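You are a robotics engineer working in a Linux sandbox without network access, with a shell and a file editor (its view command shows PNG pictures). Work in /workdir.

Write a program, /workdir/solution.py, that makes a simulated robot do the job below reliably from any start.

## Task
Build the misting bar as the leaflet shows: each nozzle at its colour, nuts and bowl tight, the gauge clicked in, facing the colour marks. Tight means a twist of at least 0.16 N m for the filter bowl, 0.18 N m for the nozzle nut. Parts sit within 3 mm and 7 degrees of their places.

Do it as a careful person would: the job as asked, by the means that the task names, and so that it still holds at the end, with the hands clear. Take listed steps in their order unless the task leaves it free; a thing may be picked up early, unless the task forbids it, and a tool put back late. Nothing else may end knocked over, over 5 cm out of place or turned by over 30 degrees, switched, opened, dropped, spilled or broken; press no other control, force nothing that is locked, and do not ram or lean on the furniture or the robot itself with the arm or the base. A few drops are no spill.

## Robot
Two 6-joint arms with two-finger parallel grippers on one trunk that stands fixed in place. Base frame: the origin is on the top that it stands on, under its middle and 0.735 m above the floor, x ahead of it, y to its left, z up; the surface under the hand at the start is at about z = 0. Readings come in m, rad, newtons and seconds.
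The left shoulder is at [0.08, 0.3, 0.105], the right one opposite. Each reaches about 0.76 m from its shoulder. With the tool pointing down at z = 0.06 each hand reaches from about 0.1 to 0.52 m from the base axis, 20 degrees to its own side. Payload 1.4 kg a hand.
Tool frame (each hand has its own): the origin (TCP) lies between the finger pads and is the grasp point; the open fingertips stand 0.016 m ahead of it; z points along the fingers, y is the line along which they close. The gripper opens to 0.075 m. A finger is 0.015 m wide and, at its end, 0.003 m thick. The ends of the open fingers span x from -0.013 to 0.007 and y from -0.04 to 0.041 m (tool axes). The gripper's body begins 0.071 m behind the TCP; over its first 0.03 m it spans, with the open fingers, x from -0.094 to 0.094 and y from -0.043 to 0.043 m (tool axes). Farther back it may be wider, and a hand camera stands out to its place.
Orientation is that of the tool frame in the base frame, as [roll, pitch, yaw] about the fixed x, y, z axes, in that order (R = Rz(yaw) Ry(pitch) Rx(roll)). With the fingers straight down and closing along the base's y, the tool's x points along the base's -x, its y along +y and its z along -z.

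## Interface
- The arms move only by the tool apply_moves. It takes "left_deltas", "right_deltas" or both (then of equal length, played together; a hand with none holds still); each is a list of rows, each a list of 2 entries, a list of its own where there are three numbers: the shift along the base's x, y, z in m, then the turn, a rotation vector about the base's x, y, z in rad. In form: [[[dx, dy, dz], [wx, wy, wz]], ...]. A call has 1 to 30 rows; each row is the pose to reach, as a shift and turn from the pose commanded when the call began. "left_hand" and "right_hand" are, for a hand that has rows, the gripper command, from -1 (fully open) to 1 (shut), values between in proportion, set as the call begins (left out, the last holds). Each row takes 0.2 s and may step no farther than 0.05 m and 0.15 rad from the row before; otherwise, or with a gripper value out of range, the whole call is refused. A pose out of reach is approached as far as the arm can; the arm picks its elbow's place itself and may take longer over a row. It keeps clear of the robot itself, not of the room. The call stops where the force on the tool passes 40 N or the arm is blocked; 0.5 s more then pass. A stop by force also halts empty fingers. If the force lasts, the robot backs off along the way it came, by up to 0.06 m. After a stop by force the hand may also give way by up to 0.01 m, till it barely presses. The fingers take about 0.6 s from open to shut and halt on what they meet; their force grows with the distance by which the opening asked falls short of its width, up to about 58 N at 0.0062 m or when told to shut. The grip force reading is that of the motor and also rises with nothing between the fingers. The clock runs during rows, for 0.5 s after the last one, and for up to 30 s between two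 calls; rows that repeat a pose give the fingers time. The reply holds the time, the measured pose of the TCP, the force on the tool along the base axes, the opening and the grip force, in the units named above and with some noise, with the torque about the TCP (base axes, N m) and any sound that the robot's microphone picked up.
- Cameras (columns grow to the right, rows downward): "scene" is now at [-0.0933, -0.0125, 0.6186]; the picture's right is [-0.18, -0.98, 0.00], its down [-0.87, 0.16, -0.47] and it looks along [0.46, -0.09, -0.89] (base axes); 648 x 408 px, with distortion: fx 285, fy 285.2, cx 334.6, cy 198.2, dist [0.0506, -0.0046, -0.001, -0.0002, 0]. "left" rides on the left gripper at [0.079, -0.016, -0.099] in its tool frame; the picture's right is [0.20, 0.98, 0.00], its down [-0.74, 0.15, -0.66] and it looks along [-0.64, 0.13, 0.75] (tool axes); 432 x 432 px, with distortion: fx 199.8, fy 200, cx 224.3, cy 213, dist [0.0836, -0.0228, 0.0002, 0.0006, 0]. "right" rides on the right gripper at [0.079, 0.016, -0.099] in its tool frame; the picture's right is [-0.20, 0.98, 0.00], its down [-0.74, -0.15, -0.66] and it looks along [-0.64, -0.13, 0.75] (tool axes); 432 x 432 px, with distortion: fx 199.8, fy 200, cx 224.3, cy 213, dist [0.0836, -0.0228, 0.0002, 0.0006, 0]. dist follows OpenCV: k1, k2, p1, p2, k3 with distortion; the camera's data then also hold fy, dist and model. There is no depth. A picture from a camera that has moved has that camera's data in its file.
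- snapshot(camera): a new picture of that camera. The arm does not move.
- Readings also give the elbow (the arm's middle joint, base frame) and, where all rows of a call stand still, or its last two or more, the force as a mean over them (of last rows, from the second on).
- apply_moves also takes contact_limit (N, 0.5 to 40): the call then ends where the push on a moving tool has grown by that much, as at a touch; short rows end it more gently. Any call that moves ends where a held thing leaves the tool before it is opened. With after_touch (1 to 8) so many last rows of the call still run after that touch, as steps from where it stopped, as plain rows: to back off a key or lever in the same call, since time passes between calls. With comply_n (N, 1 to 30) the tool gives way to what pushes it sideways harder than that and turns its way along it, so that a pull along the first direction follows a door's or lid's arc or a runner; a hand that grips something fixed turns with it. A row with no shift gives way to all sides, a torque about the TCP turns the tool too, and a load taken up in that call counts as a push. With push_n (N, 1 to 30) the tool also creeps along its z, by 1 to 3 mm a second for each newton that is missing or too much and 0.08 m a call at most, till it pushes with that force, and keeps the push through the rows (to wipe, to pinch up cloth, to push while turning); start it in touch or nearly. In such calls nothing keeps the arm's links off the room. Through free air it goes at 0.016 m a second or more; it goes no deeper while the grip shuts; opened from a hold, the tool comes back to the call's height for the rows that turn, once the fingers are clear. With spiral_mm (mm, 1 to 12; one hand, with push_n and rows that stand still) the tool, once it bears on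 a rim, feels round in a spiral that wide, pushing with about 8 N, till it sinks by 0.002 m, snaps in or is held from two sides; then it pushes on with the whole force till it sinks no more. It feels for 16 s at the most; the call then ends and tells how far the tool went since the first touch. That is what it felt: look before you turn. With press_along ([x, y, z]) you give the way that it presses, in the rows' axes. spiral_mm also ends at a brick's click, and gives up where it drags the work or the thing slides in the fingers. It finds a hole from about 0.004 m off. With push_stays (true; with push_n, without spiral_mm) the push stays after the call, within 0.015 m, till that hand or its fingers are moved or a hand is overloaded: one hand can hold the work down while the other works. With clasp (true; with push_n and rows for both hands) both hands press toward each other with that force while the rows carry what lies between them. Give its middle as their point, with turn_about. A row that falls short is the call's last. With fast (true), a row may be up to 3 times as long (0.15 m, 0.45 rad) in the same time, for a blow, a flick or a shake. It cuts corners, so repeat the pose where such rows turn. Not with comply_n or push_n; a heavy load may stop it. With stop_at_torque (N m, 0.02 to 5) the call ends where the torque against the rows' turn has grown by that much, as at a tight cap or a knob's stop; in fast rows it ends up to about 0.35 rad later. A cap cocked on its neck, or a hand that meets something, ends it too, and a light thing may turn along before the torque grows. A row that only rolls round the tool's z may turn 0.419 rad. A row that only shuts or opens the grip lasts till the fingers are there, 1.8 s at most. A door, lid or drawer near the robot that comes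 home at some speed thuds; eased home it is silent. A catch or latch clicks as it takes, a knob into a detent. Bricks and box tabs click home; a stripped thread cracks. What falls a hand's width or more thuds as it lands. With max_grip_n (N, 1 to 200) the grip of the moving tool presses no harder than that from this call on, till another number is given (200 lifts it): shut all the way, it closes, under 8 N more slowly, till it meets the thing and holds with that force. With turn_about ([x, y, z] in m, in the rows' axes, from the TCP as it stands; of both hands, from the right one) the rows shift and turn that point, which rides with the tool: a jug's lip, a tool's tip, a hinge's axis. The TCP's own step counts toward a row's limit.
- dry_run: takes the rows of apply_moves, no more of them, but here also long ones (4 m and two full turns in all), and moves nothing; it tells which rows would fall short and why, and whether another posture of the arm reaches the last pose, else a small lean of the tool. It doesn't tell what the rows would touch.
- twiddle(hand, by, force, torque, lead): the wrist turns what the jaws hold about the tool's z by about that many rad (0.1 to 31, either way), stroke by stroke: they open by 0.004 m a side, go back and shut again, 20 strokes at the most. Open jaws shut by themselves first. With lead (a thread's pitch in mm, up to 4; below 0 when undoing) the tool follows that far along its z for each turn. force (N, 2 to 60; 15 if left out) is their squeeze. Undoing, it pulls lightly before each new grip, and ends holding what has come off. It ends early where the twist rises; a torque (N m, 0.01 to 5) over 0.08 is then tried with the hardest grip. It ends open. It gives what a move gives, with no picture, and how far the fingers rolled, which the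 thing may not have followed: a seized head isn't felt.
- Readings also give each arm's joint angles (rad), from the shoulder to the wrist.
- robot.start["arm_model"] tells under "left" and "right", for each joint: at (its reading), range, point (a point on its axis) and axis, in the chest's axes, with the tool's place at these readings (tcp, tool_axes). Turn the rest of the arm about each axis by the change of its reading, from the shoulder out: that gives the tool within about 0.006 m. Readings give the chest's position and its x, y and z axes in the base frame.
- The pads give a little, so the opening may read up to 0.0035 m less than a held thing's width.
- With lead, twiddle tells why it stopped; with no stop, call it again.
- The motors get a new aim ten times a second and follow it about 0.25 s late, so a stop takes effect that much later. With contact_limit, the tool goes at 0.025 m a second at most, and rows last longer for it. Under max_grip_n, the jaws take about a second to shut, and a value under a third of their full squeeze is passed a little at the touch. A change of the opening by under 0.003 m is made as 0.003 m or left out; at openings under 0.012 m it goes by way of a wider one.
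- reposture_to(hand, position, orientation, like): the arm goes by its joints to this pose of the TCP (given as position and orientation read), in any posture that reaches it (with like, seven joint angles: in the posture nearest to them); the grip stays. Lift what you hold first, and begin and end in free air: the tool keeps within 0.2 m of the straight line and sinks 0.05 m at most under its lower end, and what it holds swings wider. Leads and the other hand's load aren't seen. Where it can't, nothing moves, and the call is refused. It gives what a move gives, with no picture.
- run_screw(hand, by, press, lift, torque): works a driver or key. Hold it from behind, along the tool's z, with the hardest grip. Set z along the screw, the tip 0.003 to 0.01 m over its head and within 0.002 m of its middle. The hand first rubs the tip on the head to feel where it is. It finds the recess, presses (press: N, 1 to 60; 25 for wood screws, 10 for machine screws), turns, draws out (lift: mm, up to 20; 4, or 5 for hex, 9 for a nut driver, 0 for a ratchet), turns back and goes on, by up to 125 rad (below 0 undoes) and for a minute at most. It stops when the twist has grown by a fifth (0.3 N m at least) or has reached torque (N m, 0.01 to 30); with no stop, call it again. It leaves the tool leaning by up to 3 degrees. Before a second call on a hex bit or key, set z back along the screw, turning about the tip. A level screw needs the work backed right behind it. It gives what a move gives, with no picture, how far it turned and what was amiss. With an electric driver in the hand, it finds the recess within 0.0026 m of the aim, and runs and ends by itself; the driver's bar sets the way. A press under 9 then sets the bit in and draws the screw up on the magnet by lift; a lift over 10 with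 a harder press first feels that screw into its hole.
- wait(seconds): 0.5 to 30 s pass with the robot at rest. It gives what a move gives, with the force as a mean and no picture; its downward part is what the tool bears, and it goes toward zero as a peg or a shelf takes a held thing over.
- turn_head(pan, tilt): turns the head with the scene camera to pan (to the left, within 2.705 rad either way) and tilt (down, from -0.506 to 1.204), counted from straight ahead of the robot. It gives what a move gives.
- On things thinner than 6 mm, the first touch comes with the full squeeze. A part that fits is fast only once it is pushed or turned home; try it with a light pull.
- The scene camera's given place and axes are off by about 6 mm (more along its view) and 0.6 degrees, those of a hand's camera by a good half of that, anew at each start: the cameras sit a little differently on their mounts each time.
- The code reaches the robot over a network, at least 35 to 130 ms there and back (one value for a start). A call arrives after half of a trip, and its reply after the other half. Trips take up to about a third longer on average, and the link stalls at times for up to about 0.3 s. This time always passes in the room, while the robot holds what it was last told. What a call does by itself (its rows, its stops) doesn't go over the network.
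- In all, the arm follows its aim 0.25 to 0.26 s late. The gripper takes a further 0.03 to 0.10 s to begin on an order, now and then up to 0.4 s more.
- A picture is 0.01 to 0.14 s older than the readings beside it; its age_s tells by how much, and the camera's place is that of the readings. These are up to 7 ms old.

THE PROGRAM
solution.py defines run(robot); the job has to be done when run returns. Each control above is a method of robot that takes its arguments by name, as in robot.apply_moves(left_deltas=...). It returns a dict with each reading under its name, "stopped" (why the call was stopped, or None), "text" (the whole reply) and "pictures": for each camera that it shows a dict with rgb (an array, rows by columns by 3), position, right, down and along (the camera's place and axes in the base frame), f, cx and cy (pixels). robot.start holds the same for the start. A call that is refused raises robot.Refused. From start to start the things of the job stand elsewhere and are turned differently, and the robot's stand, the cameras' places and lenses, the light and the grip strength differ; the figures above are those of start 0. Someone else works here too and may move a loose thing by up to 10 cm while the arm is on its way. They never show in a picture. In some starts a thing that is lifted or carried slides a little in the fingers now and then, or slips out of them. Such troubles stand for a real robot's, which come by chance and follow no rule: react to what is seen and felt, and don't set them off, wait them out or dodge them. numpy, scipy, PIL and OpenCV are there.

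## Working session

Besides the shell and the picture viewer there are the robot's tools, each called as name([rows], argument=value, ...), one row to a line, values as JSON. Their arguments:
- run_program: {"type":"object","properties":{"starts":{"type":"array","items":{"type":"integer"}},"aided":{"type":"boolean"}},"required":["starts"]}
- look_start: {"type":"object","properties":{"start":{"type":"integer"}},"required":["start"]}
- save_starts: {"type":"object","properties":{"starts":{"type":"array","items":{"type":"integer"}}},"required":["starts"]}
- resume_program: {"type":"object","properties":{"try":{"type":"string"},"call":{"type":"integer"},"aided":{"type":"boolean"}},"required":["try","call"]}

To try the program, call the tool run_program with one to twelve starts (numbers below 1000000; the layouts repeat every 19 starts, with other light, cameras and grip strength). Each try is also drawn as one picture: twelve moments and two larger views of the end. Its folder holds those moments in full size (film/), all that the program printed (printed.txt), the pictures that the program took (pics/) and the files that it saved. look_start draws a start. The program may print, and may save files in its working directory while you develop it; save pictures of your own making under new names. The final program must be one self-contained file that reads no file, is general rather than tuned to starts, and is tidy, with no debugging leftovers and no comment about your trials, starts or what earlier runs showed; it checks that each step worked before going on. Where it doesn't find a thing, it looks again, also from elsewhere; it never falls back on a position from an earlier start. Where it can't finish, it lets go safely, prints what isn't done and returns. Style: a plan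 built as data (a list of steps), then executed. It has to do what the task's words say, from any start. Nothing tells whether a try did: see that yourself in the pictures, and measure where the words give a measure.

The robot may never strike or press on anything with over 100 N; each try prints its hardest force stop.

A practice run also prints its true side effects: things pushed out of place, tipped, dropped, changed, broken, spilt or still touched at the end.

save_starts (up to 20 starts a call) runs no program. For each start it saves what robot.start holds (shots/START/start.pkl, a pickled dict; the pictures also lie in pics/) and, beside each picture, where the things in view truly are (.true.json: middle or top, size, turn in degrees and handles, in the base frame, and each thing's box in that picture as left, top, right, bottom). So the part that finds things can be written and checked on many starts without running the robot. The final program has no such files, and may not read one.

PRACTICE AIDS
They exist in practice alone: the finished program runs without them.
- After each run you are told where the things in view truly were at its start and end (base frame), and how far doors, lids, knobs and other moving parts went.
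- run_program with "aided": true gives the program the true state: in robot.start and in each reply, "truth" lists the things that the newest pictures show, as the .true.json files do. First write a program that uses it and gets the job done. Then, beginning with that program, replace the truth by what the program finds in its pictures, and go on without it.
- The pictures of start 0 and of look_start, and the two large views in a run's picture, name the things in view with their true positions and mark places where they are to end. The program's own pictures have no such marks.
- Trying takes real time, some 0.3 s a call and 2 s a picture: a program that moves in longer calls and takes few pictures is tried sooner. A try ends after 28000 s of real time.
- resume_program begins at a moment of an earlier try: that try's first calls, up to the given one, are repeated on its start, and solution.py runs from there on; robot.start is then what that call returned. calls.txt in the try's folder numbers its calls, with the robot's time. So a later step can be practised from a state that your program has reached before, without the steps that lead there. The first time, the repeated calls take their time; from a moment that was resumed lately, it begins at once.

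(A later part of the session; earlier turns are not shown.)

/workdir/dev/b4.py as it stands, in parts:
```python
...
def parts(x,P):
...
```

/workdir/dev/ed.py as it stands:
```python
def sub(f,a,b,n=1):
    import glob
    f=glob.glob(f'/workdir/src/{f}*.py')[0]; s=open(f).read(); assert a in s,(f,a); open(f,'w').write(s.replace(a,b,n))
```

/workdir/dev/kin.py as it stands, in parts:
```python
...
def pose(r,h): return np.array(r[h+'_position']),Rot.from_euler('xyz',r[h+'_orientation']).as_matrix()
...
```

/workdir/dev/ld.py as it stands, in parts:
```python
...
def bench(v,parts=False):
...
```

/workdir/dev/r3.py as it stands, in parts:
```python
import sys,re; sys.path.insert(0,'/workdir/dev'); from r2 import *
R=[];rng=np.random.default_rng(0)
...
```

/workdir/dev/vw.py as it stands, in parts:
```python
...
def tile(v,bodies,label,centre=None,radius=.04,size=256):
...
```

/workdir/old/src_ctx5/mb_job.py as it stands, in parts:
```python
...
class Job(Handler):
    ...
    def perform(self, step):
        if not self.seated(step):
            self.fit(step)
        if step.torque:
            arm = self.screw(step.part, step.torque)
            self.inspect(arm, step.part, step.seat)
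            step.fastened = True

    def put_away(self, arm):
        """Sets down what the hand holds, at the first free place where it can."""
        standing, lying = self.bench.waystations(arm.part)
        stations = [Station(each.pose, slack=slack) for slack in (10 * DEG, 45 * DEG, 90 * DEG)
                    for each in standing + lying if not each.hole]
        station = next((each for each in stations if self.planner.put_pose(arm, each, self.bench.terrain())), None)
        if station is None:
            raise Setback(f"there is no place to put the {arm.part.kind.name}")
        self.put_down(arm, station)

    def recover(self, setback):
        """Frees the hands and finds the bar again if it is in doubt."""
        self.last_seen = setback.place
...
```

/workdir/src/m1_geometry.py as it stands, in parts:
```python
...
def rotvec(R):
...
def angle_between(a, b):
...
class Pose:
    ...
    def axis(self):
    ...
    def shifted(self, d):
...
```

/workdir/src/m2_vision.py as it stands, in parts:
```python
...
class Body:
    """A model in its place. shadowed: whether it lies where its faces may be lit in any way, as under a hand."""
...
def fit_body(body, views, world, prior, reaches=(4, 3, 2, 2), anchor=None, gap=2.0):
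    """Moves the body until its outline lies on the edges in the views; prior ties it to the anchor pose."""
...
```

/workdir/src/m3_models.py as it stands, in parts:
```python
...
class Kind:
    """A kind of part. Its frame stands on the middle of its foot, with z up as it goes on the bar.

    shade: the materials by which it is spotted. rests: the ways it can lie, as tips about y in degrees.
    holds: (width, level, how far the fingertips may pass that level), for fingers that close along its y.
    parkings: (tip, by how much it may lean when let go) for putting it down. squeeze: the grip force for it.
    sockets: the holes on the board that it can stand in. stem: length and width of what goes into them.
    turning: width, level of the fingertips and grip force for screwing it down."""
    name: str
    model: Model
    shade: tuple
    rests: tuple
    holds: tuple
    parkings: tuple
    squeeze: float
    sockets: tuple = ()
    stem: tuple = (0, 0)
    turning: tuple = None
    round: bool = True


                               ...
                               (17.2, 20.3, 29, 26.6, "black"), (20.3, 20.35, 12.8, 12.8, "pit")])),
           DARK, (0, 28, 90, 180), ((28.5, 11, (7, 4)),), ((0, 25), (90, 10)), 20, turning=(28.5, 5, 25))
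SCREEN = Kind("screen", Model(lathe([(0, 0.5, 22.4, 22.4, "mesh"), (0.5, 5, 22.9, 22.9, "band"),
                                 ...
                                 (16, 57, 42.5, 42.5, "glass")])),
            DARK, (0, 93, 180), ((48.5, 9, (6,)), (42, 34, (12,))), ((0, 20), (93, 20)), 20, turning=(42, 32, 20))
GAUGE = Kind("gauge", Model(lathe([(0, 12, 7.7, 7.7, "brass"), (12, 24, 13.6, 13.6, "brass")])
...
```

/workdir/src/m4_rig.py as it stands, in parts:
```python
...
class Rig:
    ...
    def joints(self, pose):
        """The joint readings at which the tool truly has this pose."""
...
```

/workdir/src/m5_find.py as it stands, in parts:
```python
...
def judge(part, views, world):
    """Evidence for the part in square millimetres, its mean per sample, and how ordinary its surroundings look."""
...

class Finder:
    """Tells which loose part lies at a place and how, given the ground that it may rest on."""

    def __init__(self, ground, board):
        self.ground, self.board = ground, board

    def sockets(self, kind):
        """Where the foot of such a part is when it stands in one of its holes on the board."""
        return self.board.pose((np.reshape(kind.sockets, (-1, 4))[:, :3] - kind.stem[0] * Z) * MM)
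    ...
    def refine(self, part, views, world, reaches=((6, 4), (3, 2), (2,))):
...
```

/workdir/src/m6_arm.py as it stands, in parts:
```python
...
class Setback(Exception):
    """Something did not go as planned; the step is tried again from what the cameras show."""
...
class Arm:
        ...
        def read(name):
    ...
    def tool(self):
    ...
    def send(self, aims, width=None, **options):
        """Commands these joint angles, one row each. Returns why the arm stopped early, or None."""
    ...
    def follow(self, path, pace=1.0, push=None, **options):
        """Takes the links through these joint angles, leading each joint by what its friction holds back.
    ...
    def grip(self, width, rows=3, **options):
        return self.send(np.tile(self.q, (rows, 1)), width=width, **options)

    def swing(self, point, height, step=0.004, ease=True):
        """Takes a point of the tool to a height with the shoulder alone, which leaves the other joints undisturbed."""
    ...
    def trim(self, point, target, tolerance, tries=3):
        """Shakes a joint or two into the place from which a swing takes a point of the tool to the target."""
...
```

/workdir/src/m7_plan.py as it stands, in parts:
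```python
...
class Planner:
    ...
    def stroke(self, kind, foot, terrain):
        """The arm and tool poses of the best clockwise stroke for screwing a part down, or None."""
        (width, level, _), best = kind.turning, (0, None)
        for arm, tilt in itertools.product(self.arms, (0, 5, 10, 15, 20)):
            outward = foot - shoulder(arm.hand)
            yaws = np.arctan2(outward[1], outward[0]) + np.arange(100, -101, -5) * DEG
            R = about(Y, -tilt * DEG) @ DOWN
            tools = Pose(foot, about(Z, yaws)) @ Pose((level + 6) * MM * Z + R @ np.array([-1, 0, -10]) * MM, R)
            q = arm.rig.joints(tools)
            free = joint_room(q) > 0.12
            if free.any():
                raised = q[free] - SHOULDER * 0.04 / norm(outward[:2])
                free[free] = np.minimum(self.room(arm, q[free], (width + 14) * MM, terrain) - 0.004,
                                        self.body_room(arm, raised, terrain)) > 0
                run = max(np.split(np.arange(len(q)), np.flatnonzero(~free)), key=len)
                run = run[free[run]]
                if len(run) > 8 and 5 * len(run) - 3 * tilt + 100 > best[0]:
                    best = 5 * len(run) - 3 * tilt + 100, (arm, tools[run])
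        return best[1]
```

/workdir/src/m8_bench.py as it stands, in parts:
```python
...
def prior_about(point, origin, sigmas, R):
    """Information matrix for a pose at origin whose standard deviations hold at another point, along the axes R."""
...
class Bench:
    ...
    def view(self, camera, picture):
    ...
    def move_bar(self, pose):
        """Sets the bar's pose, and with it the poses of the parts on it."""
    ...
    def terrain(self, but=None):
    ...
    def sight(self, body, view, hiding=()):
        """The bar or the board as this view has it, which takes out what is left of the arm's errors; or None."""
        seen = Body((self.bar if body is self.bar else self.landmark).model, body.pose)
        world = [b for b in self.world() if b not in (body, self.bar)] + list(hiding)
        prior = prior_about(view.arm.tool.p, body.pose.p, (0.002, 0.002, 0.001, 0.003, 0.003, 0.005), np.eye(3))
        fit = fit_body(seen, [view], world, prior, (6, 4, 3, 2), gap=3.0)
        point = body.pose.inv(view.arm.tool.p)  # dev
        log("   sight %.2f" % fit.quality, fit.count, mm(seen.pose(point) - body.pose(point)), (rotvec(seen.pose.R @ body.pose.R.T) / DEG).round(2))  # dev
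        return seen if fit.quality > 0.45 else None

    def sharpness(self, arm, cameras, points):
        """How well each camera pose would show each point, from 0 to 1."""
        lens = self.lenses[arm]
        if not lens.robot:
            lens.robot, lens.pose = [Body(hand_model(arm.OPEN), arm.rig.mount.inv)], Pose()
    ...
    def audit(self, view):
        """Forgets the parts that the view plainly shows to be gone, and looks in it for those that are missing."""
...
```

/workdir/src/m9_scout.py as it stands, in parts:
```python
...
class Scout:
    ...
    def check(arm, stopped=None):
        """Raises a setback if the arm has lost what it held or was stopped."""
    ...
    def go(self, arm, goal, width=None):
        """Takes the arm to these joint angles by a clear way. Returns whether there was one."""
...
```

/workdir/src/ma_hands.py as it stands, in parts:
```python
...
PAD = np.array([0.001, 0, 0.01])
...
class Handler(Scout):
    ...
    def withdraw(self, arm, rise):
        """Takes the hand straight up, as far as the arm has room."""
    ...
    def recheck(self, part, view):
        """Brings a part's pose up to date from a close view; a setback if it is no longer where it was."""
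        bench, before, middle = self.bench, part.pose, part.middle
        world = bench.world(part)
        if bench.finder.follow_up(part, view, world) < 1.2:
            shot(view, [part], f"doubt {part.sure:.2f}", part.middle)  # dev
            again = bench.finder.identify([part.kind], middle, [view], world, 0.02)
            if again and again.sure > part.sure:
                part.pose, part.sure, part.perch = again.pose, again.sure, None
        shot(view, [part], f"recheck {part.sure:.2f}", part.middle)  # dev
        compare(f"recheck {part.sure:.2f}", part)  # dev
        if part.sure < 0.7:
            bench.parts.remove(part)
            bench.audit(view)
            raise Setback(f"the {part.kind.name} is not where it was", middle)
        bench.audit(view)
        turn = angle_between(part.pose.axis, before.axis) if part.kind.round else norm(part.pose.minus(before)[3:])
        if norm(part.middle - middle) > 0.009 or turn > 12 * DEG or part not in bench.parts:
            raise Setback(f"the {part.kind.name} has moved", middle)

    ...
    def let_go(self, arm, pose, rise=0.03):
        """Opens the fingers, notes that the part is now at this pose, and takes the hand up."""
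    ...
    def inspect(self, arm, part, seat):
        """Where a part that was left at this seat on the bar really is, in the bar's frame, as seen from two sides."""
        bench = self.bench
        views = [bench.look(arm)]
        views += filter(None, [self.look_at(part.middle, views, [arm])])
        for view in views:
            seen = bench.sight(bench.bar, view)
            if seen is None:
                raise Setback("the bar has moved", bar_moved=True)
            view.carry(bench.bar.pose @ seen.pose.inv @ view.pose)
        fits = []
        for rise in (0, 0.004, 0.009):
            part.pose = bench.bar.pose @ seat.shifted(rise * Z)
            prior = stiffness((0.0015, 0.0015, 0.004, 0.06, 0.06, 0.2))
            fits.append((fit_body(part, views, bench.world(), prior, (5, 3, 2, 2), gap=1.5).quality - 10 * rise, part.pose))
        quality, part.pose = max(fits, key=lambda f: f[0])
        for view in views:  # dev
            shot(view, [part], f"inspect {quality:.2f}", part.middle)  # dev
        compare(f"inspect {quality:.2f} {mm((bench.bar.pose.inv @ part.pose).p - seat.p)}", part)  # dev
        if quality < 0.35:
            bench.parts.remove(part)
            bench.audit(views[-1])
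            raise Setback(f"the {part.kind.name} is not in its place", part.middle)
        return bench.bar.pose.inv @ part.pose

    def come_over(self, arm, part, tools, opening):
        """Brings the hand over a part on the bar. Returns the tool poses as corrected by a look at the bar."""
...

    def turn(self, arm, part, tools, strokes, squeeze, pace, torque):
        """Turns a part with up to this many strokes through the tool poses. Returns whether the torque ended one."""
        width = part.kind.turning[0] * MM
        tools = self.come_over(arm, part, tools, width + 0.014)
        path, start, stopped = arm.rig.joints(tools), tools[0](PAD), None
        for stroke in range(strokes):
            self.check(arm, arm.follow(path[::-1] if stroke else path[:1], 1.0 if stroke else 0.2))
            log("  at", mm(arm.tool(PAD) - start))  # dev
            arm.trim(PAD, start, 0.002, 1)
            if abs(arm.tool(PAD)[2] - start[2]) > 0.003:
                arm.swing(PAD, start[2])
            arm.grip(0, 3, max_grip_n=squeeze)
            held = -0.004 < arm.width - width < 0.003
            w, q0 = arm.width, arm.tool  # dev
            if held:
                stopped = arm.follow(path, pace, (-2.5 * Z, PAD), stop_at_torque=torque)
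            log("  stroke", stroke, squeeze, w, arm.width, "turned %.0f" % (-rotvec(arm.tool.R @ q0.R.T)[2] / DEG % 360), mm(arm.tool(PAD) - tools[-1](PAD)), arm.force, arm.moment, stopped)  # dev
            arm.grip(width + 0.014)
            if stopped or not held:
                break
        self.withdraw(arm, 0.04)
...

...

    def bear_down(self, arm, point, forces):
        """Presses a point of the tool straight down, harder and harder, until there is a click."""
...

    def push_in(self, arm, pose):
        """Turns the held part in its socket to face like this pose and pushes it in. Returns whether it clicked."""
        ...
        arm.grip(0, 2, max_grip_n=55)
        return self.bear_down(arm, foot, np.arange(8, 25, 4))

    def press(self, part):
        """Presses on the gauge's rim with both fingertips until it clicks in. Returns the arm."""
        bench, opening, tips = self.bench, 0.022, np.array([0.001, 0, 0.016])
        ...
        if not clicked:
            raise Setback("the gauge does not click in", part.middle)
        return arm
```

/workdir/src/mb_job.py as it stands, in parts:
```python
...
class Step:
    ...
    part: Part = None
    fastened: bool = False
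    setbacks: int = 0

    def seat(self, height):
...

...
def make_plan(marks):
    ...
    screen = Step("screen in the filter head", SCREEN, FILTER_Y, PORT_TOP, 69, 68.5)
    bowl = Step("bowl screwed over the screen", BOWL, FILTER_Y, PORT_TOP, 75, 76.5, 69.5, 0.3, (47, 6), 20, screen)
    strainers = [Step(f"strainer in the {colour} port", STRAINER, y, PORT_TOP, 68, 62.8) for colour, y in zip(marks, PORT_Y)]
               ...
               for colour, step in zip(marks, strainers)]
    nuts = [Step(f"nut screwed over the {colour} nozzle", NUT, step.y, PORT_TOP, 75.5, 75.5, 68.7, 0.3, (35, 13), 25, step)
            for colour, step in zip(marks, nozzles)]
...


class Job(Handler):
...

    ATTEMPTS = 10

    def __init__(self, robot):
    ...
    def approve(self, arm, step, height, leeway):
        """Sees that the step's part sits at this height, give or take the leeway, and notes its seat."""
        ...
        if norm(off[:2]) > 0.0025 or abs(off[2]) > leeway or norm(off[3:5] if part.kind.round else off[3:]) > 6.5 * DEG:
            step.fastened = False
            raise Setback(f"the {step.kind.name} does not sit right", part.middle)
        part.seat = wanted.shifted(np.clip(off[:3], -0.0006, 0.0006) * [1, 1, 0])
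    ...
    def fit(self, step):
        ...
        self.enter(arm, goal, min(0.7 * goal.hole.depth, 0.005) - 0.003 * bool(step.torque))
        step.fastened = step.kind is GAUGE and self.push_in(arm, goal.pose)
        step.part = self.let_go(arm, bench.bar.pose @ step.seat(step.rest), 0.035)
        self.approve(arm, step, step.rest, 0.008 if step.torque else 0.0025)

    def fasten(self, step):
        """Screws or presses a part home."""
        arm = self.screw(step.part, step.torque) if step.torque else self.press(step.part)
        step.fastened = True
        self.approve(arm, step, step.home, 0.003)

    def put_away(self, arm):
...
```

```bash
cd /workdir && cat > /tmp/e3.py <<'EOF'
import sys; sys.path.insert(0,'/workdir/dev')
from ed import sub
sub('m5','''class Finder:''','''def presence(part, fit, views, world):
    """How well edges and colours together bear out a part where one is expected; about 0.4 divides yes from no."""
    return fit.quality + 0.5 * judge(part, views, world)[1]


class Finder:''')
sub('ma','''        bench, before, middle = self.bench, part.pose, part.middle
        world = bench.world(part)
''','''        bench, before, middle, perch = self.bench, part.pose, part.middle, part.perch
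        world = bench.world(part)
''')
sub('ma','''        if part.sure < 0.7:
            bench.parts.remove(part)
            bench.audit(view)
            raise Setback(f"the {part.kind.name} is not where it was", middle)
''','''        if part.sure < 0.7:
            part.pose, part.perch = before, perch
            fit = bench.finder.refine(part, [view], world)
            if presence(part, fit, [view], world) < 0.45 or norm(part.middle - middle) > 0.005:
                bench.parts.remove(part)
                bench.audit(view)
                raise Setback(f"the {part.kind.name} is not where it was", middle)
''')
sub('ma','''            fits.append((fit_body(part, views, bench.world(), prior, (5, 3, 2, 2), gap=1.5).quality - 10 * rise, part.pose))
''','''            fit = fit_body(part, views, bench.world(), prior, (5, 3, 2, 2), gap=1.5)
            fits.append((presence(part, fit, views, bench.world()) - 10 * rise, part.pose))
''')
sub('ma','''        if quality < 0.35:
            bench.parts.remove(part)''','''        if quality < 0.38:
            bench.parts.remove(part)''')
sub('m8','''        seen = Body((self.bar if body is self.bar else self.landmark).model, body.pose)
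        world = [b for b in self.world() if b not in (body, self.bar)] + list(hiding)
        prior = prior_about(view.arm.tool.p, body.pose.p, (0.002, 0.002, 0.001, 0.003, 0.003, 0.005), np.eye(3))
        fit = fit_body(seen, [view], world, prior, (6, 4, 3, 2), gap=3.0)
        point = body.pose.inv(view.arm.tool.p)  # dev
        log("   sight %.2f" % fit.quality, fit.count, mm(seen.pose(point) - body.pose(point)), (rotvec(seen.pose.R @ body.pose.R.T) / DEG).round(2))  # dev
        return seen if fit.quality > 0.45 else None
''','''        world = [b for b in self.world() if b not in (body, self.bar)] + list(hiding)
        for doubt, reaches in ((1, (6, 4, 3, 2)), (2, (16, 12, 8, 6, 4, 3, 2))):
            seen = Body((self.bar if body is self.bar else self.landmark).model, body.pose)
            sigmas = (0.002 * doubt, 0.002 * doubt, 0.001, 0.003, 0.003, 0.005 * doubt**2)
            fit = fit_body(seen, [view], world, prior_about(view.arm.tool.p, body.pose.p, sigmas, np.eye(3)), reaches, gap=3.0)
            point = body.pose.inv(view.arm.tool.p)  # dev
            log("   sight %.2f" % fit.quality, fit.count, mm(seen.pose(point) - body.pose(point)), (rotvec(seen.pose.R @ body.pose.R.T) / DEG).round(2))  # dev
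            if fit.quality > 0.44:
                return seen
        return None
''')
sub('m6','''        return self.send(np.tile(self.q, (rows, 1)), width=width, **options)
''','''        """Sets the opening with the arm at rest, and once more if the call is cut short."""
        for _ in range(2):
            if not self.send(np.tile(self.q, (rows, 1)), width=width, **options):
                break
''')
a=open('/workdir/src/ma_hands.py').read()
i=a.index('    def turn(self'); j=a.index('    def bear_down')
a=a[:i]+'''    def twist(self, arm, part, tools, squeeze, pace, limit):
        """Grips a part at the first tool pose, turns it through the others unless the twist grows to the limit,
        and lets go. Returns how far the fingers rolled and the twist at the end."""
        width, start = part.kind.turning[0] * MM, tools[0](PAD)
        log("  at", mm(arm.tool(PAD) - start))  # dev
        arm.trim(PAD, start, 0.002, 2)
        if abs(arm.tool(PAD)[2] - start[2]) > 0.003:
            arm.swing(PAD, start[2])
        arm.grip(0, max_grip_n=squeeze)
        held, roll = -0.004 < arm.width - width < 0.003, arm.q[5]
        stopped = held and arm.follow(arm.rig.joints(tools), pace, (-2.5 * Z, PAD), stop_at_torque=limit)
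        rolled, twist = abs(arm.q[5] - roll), np.inf if stopped and "torque" in stopped else arm.moment[2]
        log("  stroke", squeeze, arm.width, "turned %.0f" % (rolled / DEG), mm(arm.tool(PAD) - tools[-1](PAD)), arm.force, arm.moment, twist)  # dev
        arm.grip(width + 0.014)
        if not held or stopped and twist < np.inf:
            self.withdraw(arm, 0.04)
            raise Setback(f"the fingers lost the {part.kind.name}", part.middle)
        return rolled, twist

    def screw(self, part, torque, most):
        """Runs a part down its thread with a light grip, then tightens it slowly with a firm one until the twist
        is this torque above that of free turning. Returns the arm and how far it turned, or None after the most."""
        bench, (width, _, light, firm) = self.bench, part.kind.turning
        stroke = self.planner.stroke(part.kind, bench.bar.pose(part.seat.p) - 0.003 * Z, bench.terrain(part))
        if stroke is None:
            raise Setback(f"there is no room to turn the {part.kind.name}")
        arm, tools = stroke
        log("stroke", arm.hand, 5 * len(tools.p), "tilt %.0f" % (angle_between(tools.axis[0], -Z) / DEG))  # dev
        tools = self.come_over(arm, part, tools, width * MM + 0.014)
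        rolls, middle = arm.rig.joints(tools)[:, 5], len(tools.p) // 2
        self.check(arm, arm.follow(arm.rig.joints(tools[:1]), 0.2))
        turned, idle, drift, seated, tight = 0.0, 0.18, np.zeros(3), False, False
        for count in range(40):
            first, now = (middle - 3) * seated, abs(rolls - arm.q[5]).argmin()
            way = tools[np.linspace(now, first, abs(now - first) + 1).astype(int)]
            if count and seated:
                self.check(arm, arm.follow(arm.rig.joints(way), 0.7))
            elif count:
                self.check(arm, arm.follow(arm.rig.joints(way.shifted(-np.linspace(0 * drift, drift, len(way.p))))))
                drift = np.clip(drift + 0.8 * (arm.tool(PAD) - tools[0](PAD)) * (now > middle), -0.006, 0.006)
            if seated:
                rolled, twist = self.twist(arm, part, tools[first:first + 7], firm, 0.2, idle + torque + 0.1)
            else:
                rolled, twist = self.twist(arm, part, tools, light, 1.0, torque)
            turned, idle = turned + rolled, np.clip(twist, 0.08, idle)
            tight, seated = seated and twist > idle + torque, twist > idle + torque / 2
            if tight or turned > most and not seated:
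                break
        self.withdraw(arm, 0.04)
        return arm, turned if tight else None

'''+a[j:]
open('/workdir/src/ma_hands.py','w').write(a)
sub('ma','np.arange(8, 25, 4)','np.arange(8, 29, 4)')
sub('m3','turning=(28.5, 5, 25)','turning=(28.5, 5, 28, 40)')
sub('m3','turning=(42, 32, 20)','turning=(42, 32, 22, 30)')
sub('m3','turning: width, level of the fingertips and grip force for screwing it down.','turning: width, level of the fingertips, and the grip forces for running it down its thread and for tightening.')
sub('m7','(width, level, _), best = kind.turning','(width, level, *_), best = kind.turning')
sub('mb','''        arm = self.screw(step.part, step.torque) if step.torque else self.press(step.part)
        step.fastened = True
        self.approve(arm, step, step.home, 0.003)
''','''        if step.torque:
            arm, turned = self.screw(step.part, step.torque, 1.5 * self.THREAD)
            if turned is None:
                self.approve(arm, step, step.rest, 0.008)
                raise Setback(f"the {step.kind.name} does not come tight", step.part.middle)
            step.turned += turned
            if step.turned < self.THREAD / 2:
                self.approve(arm, step, step.home, 0.005)
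        else:
            self.press(step.part)
        self.settle(step)

    def settle(self, step):
        """Notes that the step's part is home."""
        step.fastened, step.part.seat = True, step.seat(step.home)
        self.bench.move_bar(self.bench.bar.pose)
''')
sub('mb','''        step.fastened = step.kind is GAUGE and self.push_in(arm, goal.pose)
        step.part = self.let_go(arm, bench.bar.pose @ step.seat(step.rest), 0.035)
        self.approve(arm, step, step.rest, 0.008 if step.torque else 0.0025)
''','''        clicked = step.kind is GAUGE and self.push_in(arm, goal.pose)
        step.part = self.let_go(arm, bench.bar.pose @ step.seat(step.rest), 0.035)
        step.fastened, step.turned = False, 0.0
        if clicked:
            self.settle(step)
        else:
            self.approve(arm, step, step.rest, 0.008 if step.torque else 0.0025)
''')
sub('mb','''            step.fastened = False
            raise Setback(f"the {step.kind.name} does not sit''','''            raise Setback(f"the {step.kind.name} does not sit''')
sub('mb','''    fastened: bool = False
''','''    turned: float = 0.0
    fastened: bool = False
''')
sub('mb','    ATTEMPTS = 10\n','    ATTEMPTS, THREAD = 10, 1200 * DEG\n')
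sub('mb','69.5, 0.3,','69.5, 0.26,'); sub('mb','68.7, 0.3,','68.7, 0.26,')
sub('ma','''until it clicks in. Returns the arm."""''','''until it clicks in."""''')
sub('ma','''            raise Setback("the gauge does not click in", part.middle)
        return arm''','''            raise Setback("the gauge does not click in", part.middle)''')
EOF
python3 /tmp/e3.py; grep -h -E "leg|gripped|left the tool|!!!|=====" runs/013_start3/log.txt | cut -c1-150 | head -70
```

```text
[0 0s c1] ===== survey
[83 224s c63] ===== strainer in the red port
[83 224s c63] --- leg left tilt 15 style 1 (0, 0) total 0.3 [ 0.5  -0.29  2.41  0.83  1.71  0.5 ] goal
[91 240s c64] gripped 0.0164 0.0178
[123 296s c75] !!! the strainer is not in its place
[123 296s c75] ===== strainer in the red port
[123 296s c76] --- leg left tilt 5 style 1 (0, 0) total 0.5 [ 0.09  0.2   1.95  0.96  1.5  -0.99] goal
[132 318s c78] gripped 0.0164 0.0178
[166 373s c86] !!! the strainer is not in its place
[166 373s c87] ===== strainer in the red port
[166 373s c89] --- leg left tilt -75 style 3 (0, 0) total 4.3 [ 1.07  0.28  1.91  0.86  1.79 -0.58] (array([230.7,  78. ,  13.6]), False)
[176 393s c90] gripped 0.0172 0.0178
[185 406s c91] --- leg left tilt 50 style 2 (0, 0) total 1.5 [ 1.36  0.28  2.06  0.98  1.99 -1.31] goal
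[194 426s c92] gripped 0.016 0.0178
[214 456s c95] ===== strainer in the blue port
[214 456s c95] --- leg left tilt 25 style 1 (0, 0) total 0.5 [-0.11 -0.08  2.28  0.53  1.54 -0.15] goal
[216 460s c99] !!! the strainer is not where it was
[216 460s c99] ===== strainer in the blue port
[216 460s c102] !!! there is no way to take the strainer
[216 460s c102] ===== strainer in the blue port
[216 460s c103] --- leg left tilt 40 style 1 (0, 0) total 1.2 [-0.61 -0.67  2.72  0.52  1.18 -0.62] goal
[219 472s c104] !!! the left arm was stopped: out of reach
[220 474s c104] ===== strainer in the blue port
[220 474s c104] --- leg left tilt 20 style 1 (0, 0) total 0.8 [-0.35 -0.34  2.46  0.74  1.75  0.45] goal
[229 492s c107] gripped 0.0168 0.0178
[231 494s c107] !!! the strainer cannot be put there as it is held
[238 506s c108] ===== strainer in the blue port
[238 506s c109] --- leg left tilt 50 style 1 (0, 0) total 1.7 [0.92 0.62 1.56 1.27 1.21 0.77] goal
[240 507s c110] !!! there is no room for the fingers at the strainer
[240 507s c110] ===== strainer in the blue port
[240 507s c112] --- leg right tilt 80 style 2 (0, 0) total 3.5 [1.08 0.27 1.9  0.96 1.62 1.14] (array([152.9, -11.7,  13.6]), False)
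[248 530s c114] gripped 0.0164 0.0178
[257 541s c116] --- leg left tilt 50 style 1 (0, 0) total 1.5 [0.85 0.37 1.93 0.95 1.12 1.26] goal
[265 560s c117] gripped 0.0296 0.0178
[267 562s c117] !!! the fingers missed the strainer
[267 562s c117] ===== strainer in the blue port
[267 562s c117] --- leg left tilt -50 style 2 (0, 0) total 2.8 [ 1.07  0.27  1.9   0.98  1.07 -1.65] goal
[278 584s c118] gripped 0.0164 0.0178
[432 835s c131] !!! the strainer does not go in
[440 848s c131] ===== strainer in the blue port
[440 848s c131] --- leg left tilt 50 style 1 (0, 0) total 1.7 [0.92 0.61 1.56 1.27 1.21 0.77] goal
[446 861s c132] gripped 0.0292 0.0178
[448 864s c132] !!! the fingers missed the strainer
[448 864s c132] ===== strainer in the blue port
[448 864s c135] --- leg right tilt 80 style 2 (0, 0) total 3.5 [1.08 0.28 1.89 0.97 1.6  1.18] (array([152.9, -11.7,  13.6]), False)
[456 885s c135] gripped 0.016 0.0178
[465 897s c137] --- leg left tilt 50 style 1 (0, 0) total 1.5 [0.86 0.37 1.93 0.95 1.12 1.27] goal
[474 916s c138] gripped 0.016 0.0178
[503 963s c141] ===== red nozzle on its strainer
[503 963s c144] !!! there is no way to take the red nozzle
[503 963s c144] ===== red nozzle on its strainer
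[506 976s c147] !!! there is no way to take the red nozzle
[506 976s c147] ===== red nozzle on its strainer
[508 979s c149] !!! there is no way to take the red nozzle
[508 979s c149] ===== red nozzle on its strainer
[510 983s c152] !!! there is no way to take the red nozzle
[510 983s c152] ===== red nozzle on its strainer
[512 987s c156] !!! there is no way to take the red nozzle
[512 987s c156] ===== red nozzle on its strainer
[514 991s c159] !!! there is no way to take the red nozzle
[514 991s c159] ===== red nozzle on its strainer
[516 995s c162] !!! there is no way to take the red nozzle
[516 995s c162] ===== red nozzle on its strainer
[518 1000s c166] !!! there is no way to take the red nozzle
[518 1000s c166] ===== red nozzle on its strainer
[520 1003s c169] !!! there is no way to take the red nozzle
[520 1003s c169] ===== red nozzle on its strainer
[522 1008s c172] !!! there is no way to take the red nozzle
[522 1008s c172] ===== clearing the hands
[522 1008s c172] ===== clearing the hands
```

```bash
cd /workdir && cat > /tmp/e4.py <<'EOF'
import sys; sys.path.insert(0,'/workdir/dev')
from ed import sub
sub('m5','''perch: a pose in which it is propped."""''','''perch: a pose in which it is propped.
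    fast: whether it is screwed tight or clicked in."""''')
sub('m5','''    perch: Pose = None
''','''    perch: Pose = None
    fast: bool = False
''')
sub('m8','''        if norm(part.middle - view.pose.p) > 0.28 or exposure''','''        if part.fast or norm(part.middle - view.pose.p) > 0.28 or exposure''')
sub('mb','''    fastened: bool = False
''','')
sub('mb','(step.fastened or not step.home)','(step.part.fast or not step.home)')
sub('mb','step.fastened, step.part.seat = True','step.part.fast, step.part.seat = True')
sub('mb','step.fastened, step.turned = False, 0.0','step.turned = 0.0')
sub('mb','except (Setback, self.robot.Refused, ValueError, LookupError) as error:','except Exception as error:')
EOF
python3 /tmp/e4.py; grep -n fastened src/*.py; cat dev/mock3.py | head -60; echo '{}' > dev/cfg.json
```

```text
src/mb_job.py:11:    home: where it is when fastened. torque: the twist with which it is screwed down; without, it is clicked in.
# kinematic crash test with true layout and vision stubbed
import sys; sys.path.insert(0,'/workdir/dev'); from p1 import *
exec(open('/workdir/dev/mock.py').read().split('n=int(sys.argv')[0].replace('from kin import *','from kin import pose,Rot,ik,rv,lg,margin'))
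import mb_job as J, ma_hands as H, m8_bench as B
n=int(sys.argv[1]); d=f'/tmp/mock_start{n}'; os.makedirs(d,exist_ok=True); os.chdir(d)
json.dump({'only':{str(n):list(map(int,sys.argv[2].split(',')))}} if len(sys.argv)>2 else {},open('/tmp/cfg.json','w'))
def survey(s):
    b,_=make(n,0); s.bench.lay_out(b.bar,MARKS); s.bench.parts=b.parts; s.bench.floor=0
J.Job.survey=survey
of=H.fit_body
def fb(body,*a,**k): p=body.pose; f=of(body,*a,**k); body.pose=p; f.quality=.9; return f
H.fit_body=B.fit_body=fb; import m5_find; m5_find.fit_body=fb
B.judge=lambda *a:(1,1,1); B.Bench.discover=lambda *a:[]
def fu(s,part,*a): part.sure=2; return 2
B.Finder.follow_up=fu; B.Bench.calibrate=lambda *a,**k:None
og=Arm.grip; op=H.Handler.pick
def pick(s,arm,part,tool,width,*a,**k): arm.want=width; return op(s,arm,part,tool,width,*a,**k)
H.Handler.pick=pick; Arm.grip=lambda s,w,*a,**k:og(s,max(w,getattr(s,'want',0)),*a,**k)
Arm.LAG=Arm.LAG*1e-3; Arm.PLAY=Arm.PLAY*0
src=open('/workdir/solution.py').read().replace('/workdir/dev/cfg.json','/tmp/cfg.json'); g={}; exec(src,g); g['run'](Mock(n)); print('mock ok')
```

```bash
cd /workdir && time timeout 550 python3 dev/mock3.py 5 0,1,2,6,10,14 2>&1 | tail -8 | cut -c1-200; grep -A8 Traceback /tmp/mock_start5/log.txt | head -20; grep -E "stroke|  at" /tmp/mock_start5/log.txt | head -8 | cut -c1-160
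```

```text
red nozzle on its strainer: the red nozzle is nowhere to be seen
red nozzle on its strainer: the red nozzle is nowhere to be seen
red nozzle on its strainer: the red nozzle is nowhere to be seen
red nozzle on its strainer: the red nozzle is nowhere to be seen
red nozzle on its strainer: the red nozzle is nowhere to be seen
red nozzle on its strainer: the red nozzle is nowhere to be seen
Not done: red nozzle on its strainer; nut screwed over the red nozzle; gauge clicked in, facing the marks
mock ok
[61 0s c6] stroke left 175 tilt 10
[64 0s c6]   at [-0.  0.  0.]
[66 0s c6]   stroke 22 0.042 turned 166 [-1.7  0.5 -6.3] [-1.   0.5  0. ] [-0.01 -0.03  0.02] 0.02
[68 0s c6]   at [-0.  0.  0.]
[70 0s c6]   stroke 22 0.042 turned 166 [-1.7  0.5 -6.3] [-1.   0.5  0. ] [-0.01 -0.03  0.02] 0.02
[72 0s c6]   at [-0.  0.  0.]
[74 0s c6]   stroke 22 0.042 turned 166 [-1.7  0.5 -6.3] [-1.   0.5  0. ] [-0.01 -0.03  0.02] inf
[76 0s c6]   at [-0.  0.  0.]
real	0m18.393s
user	0m18.073s
sys	0m0.236s
```

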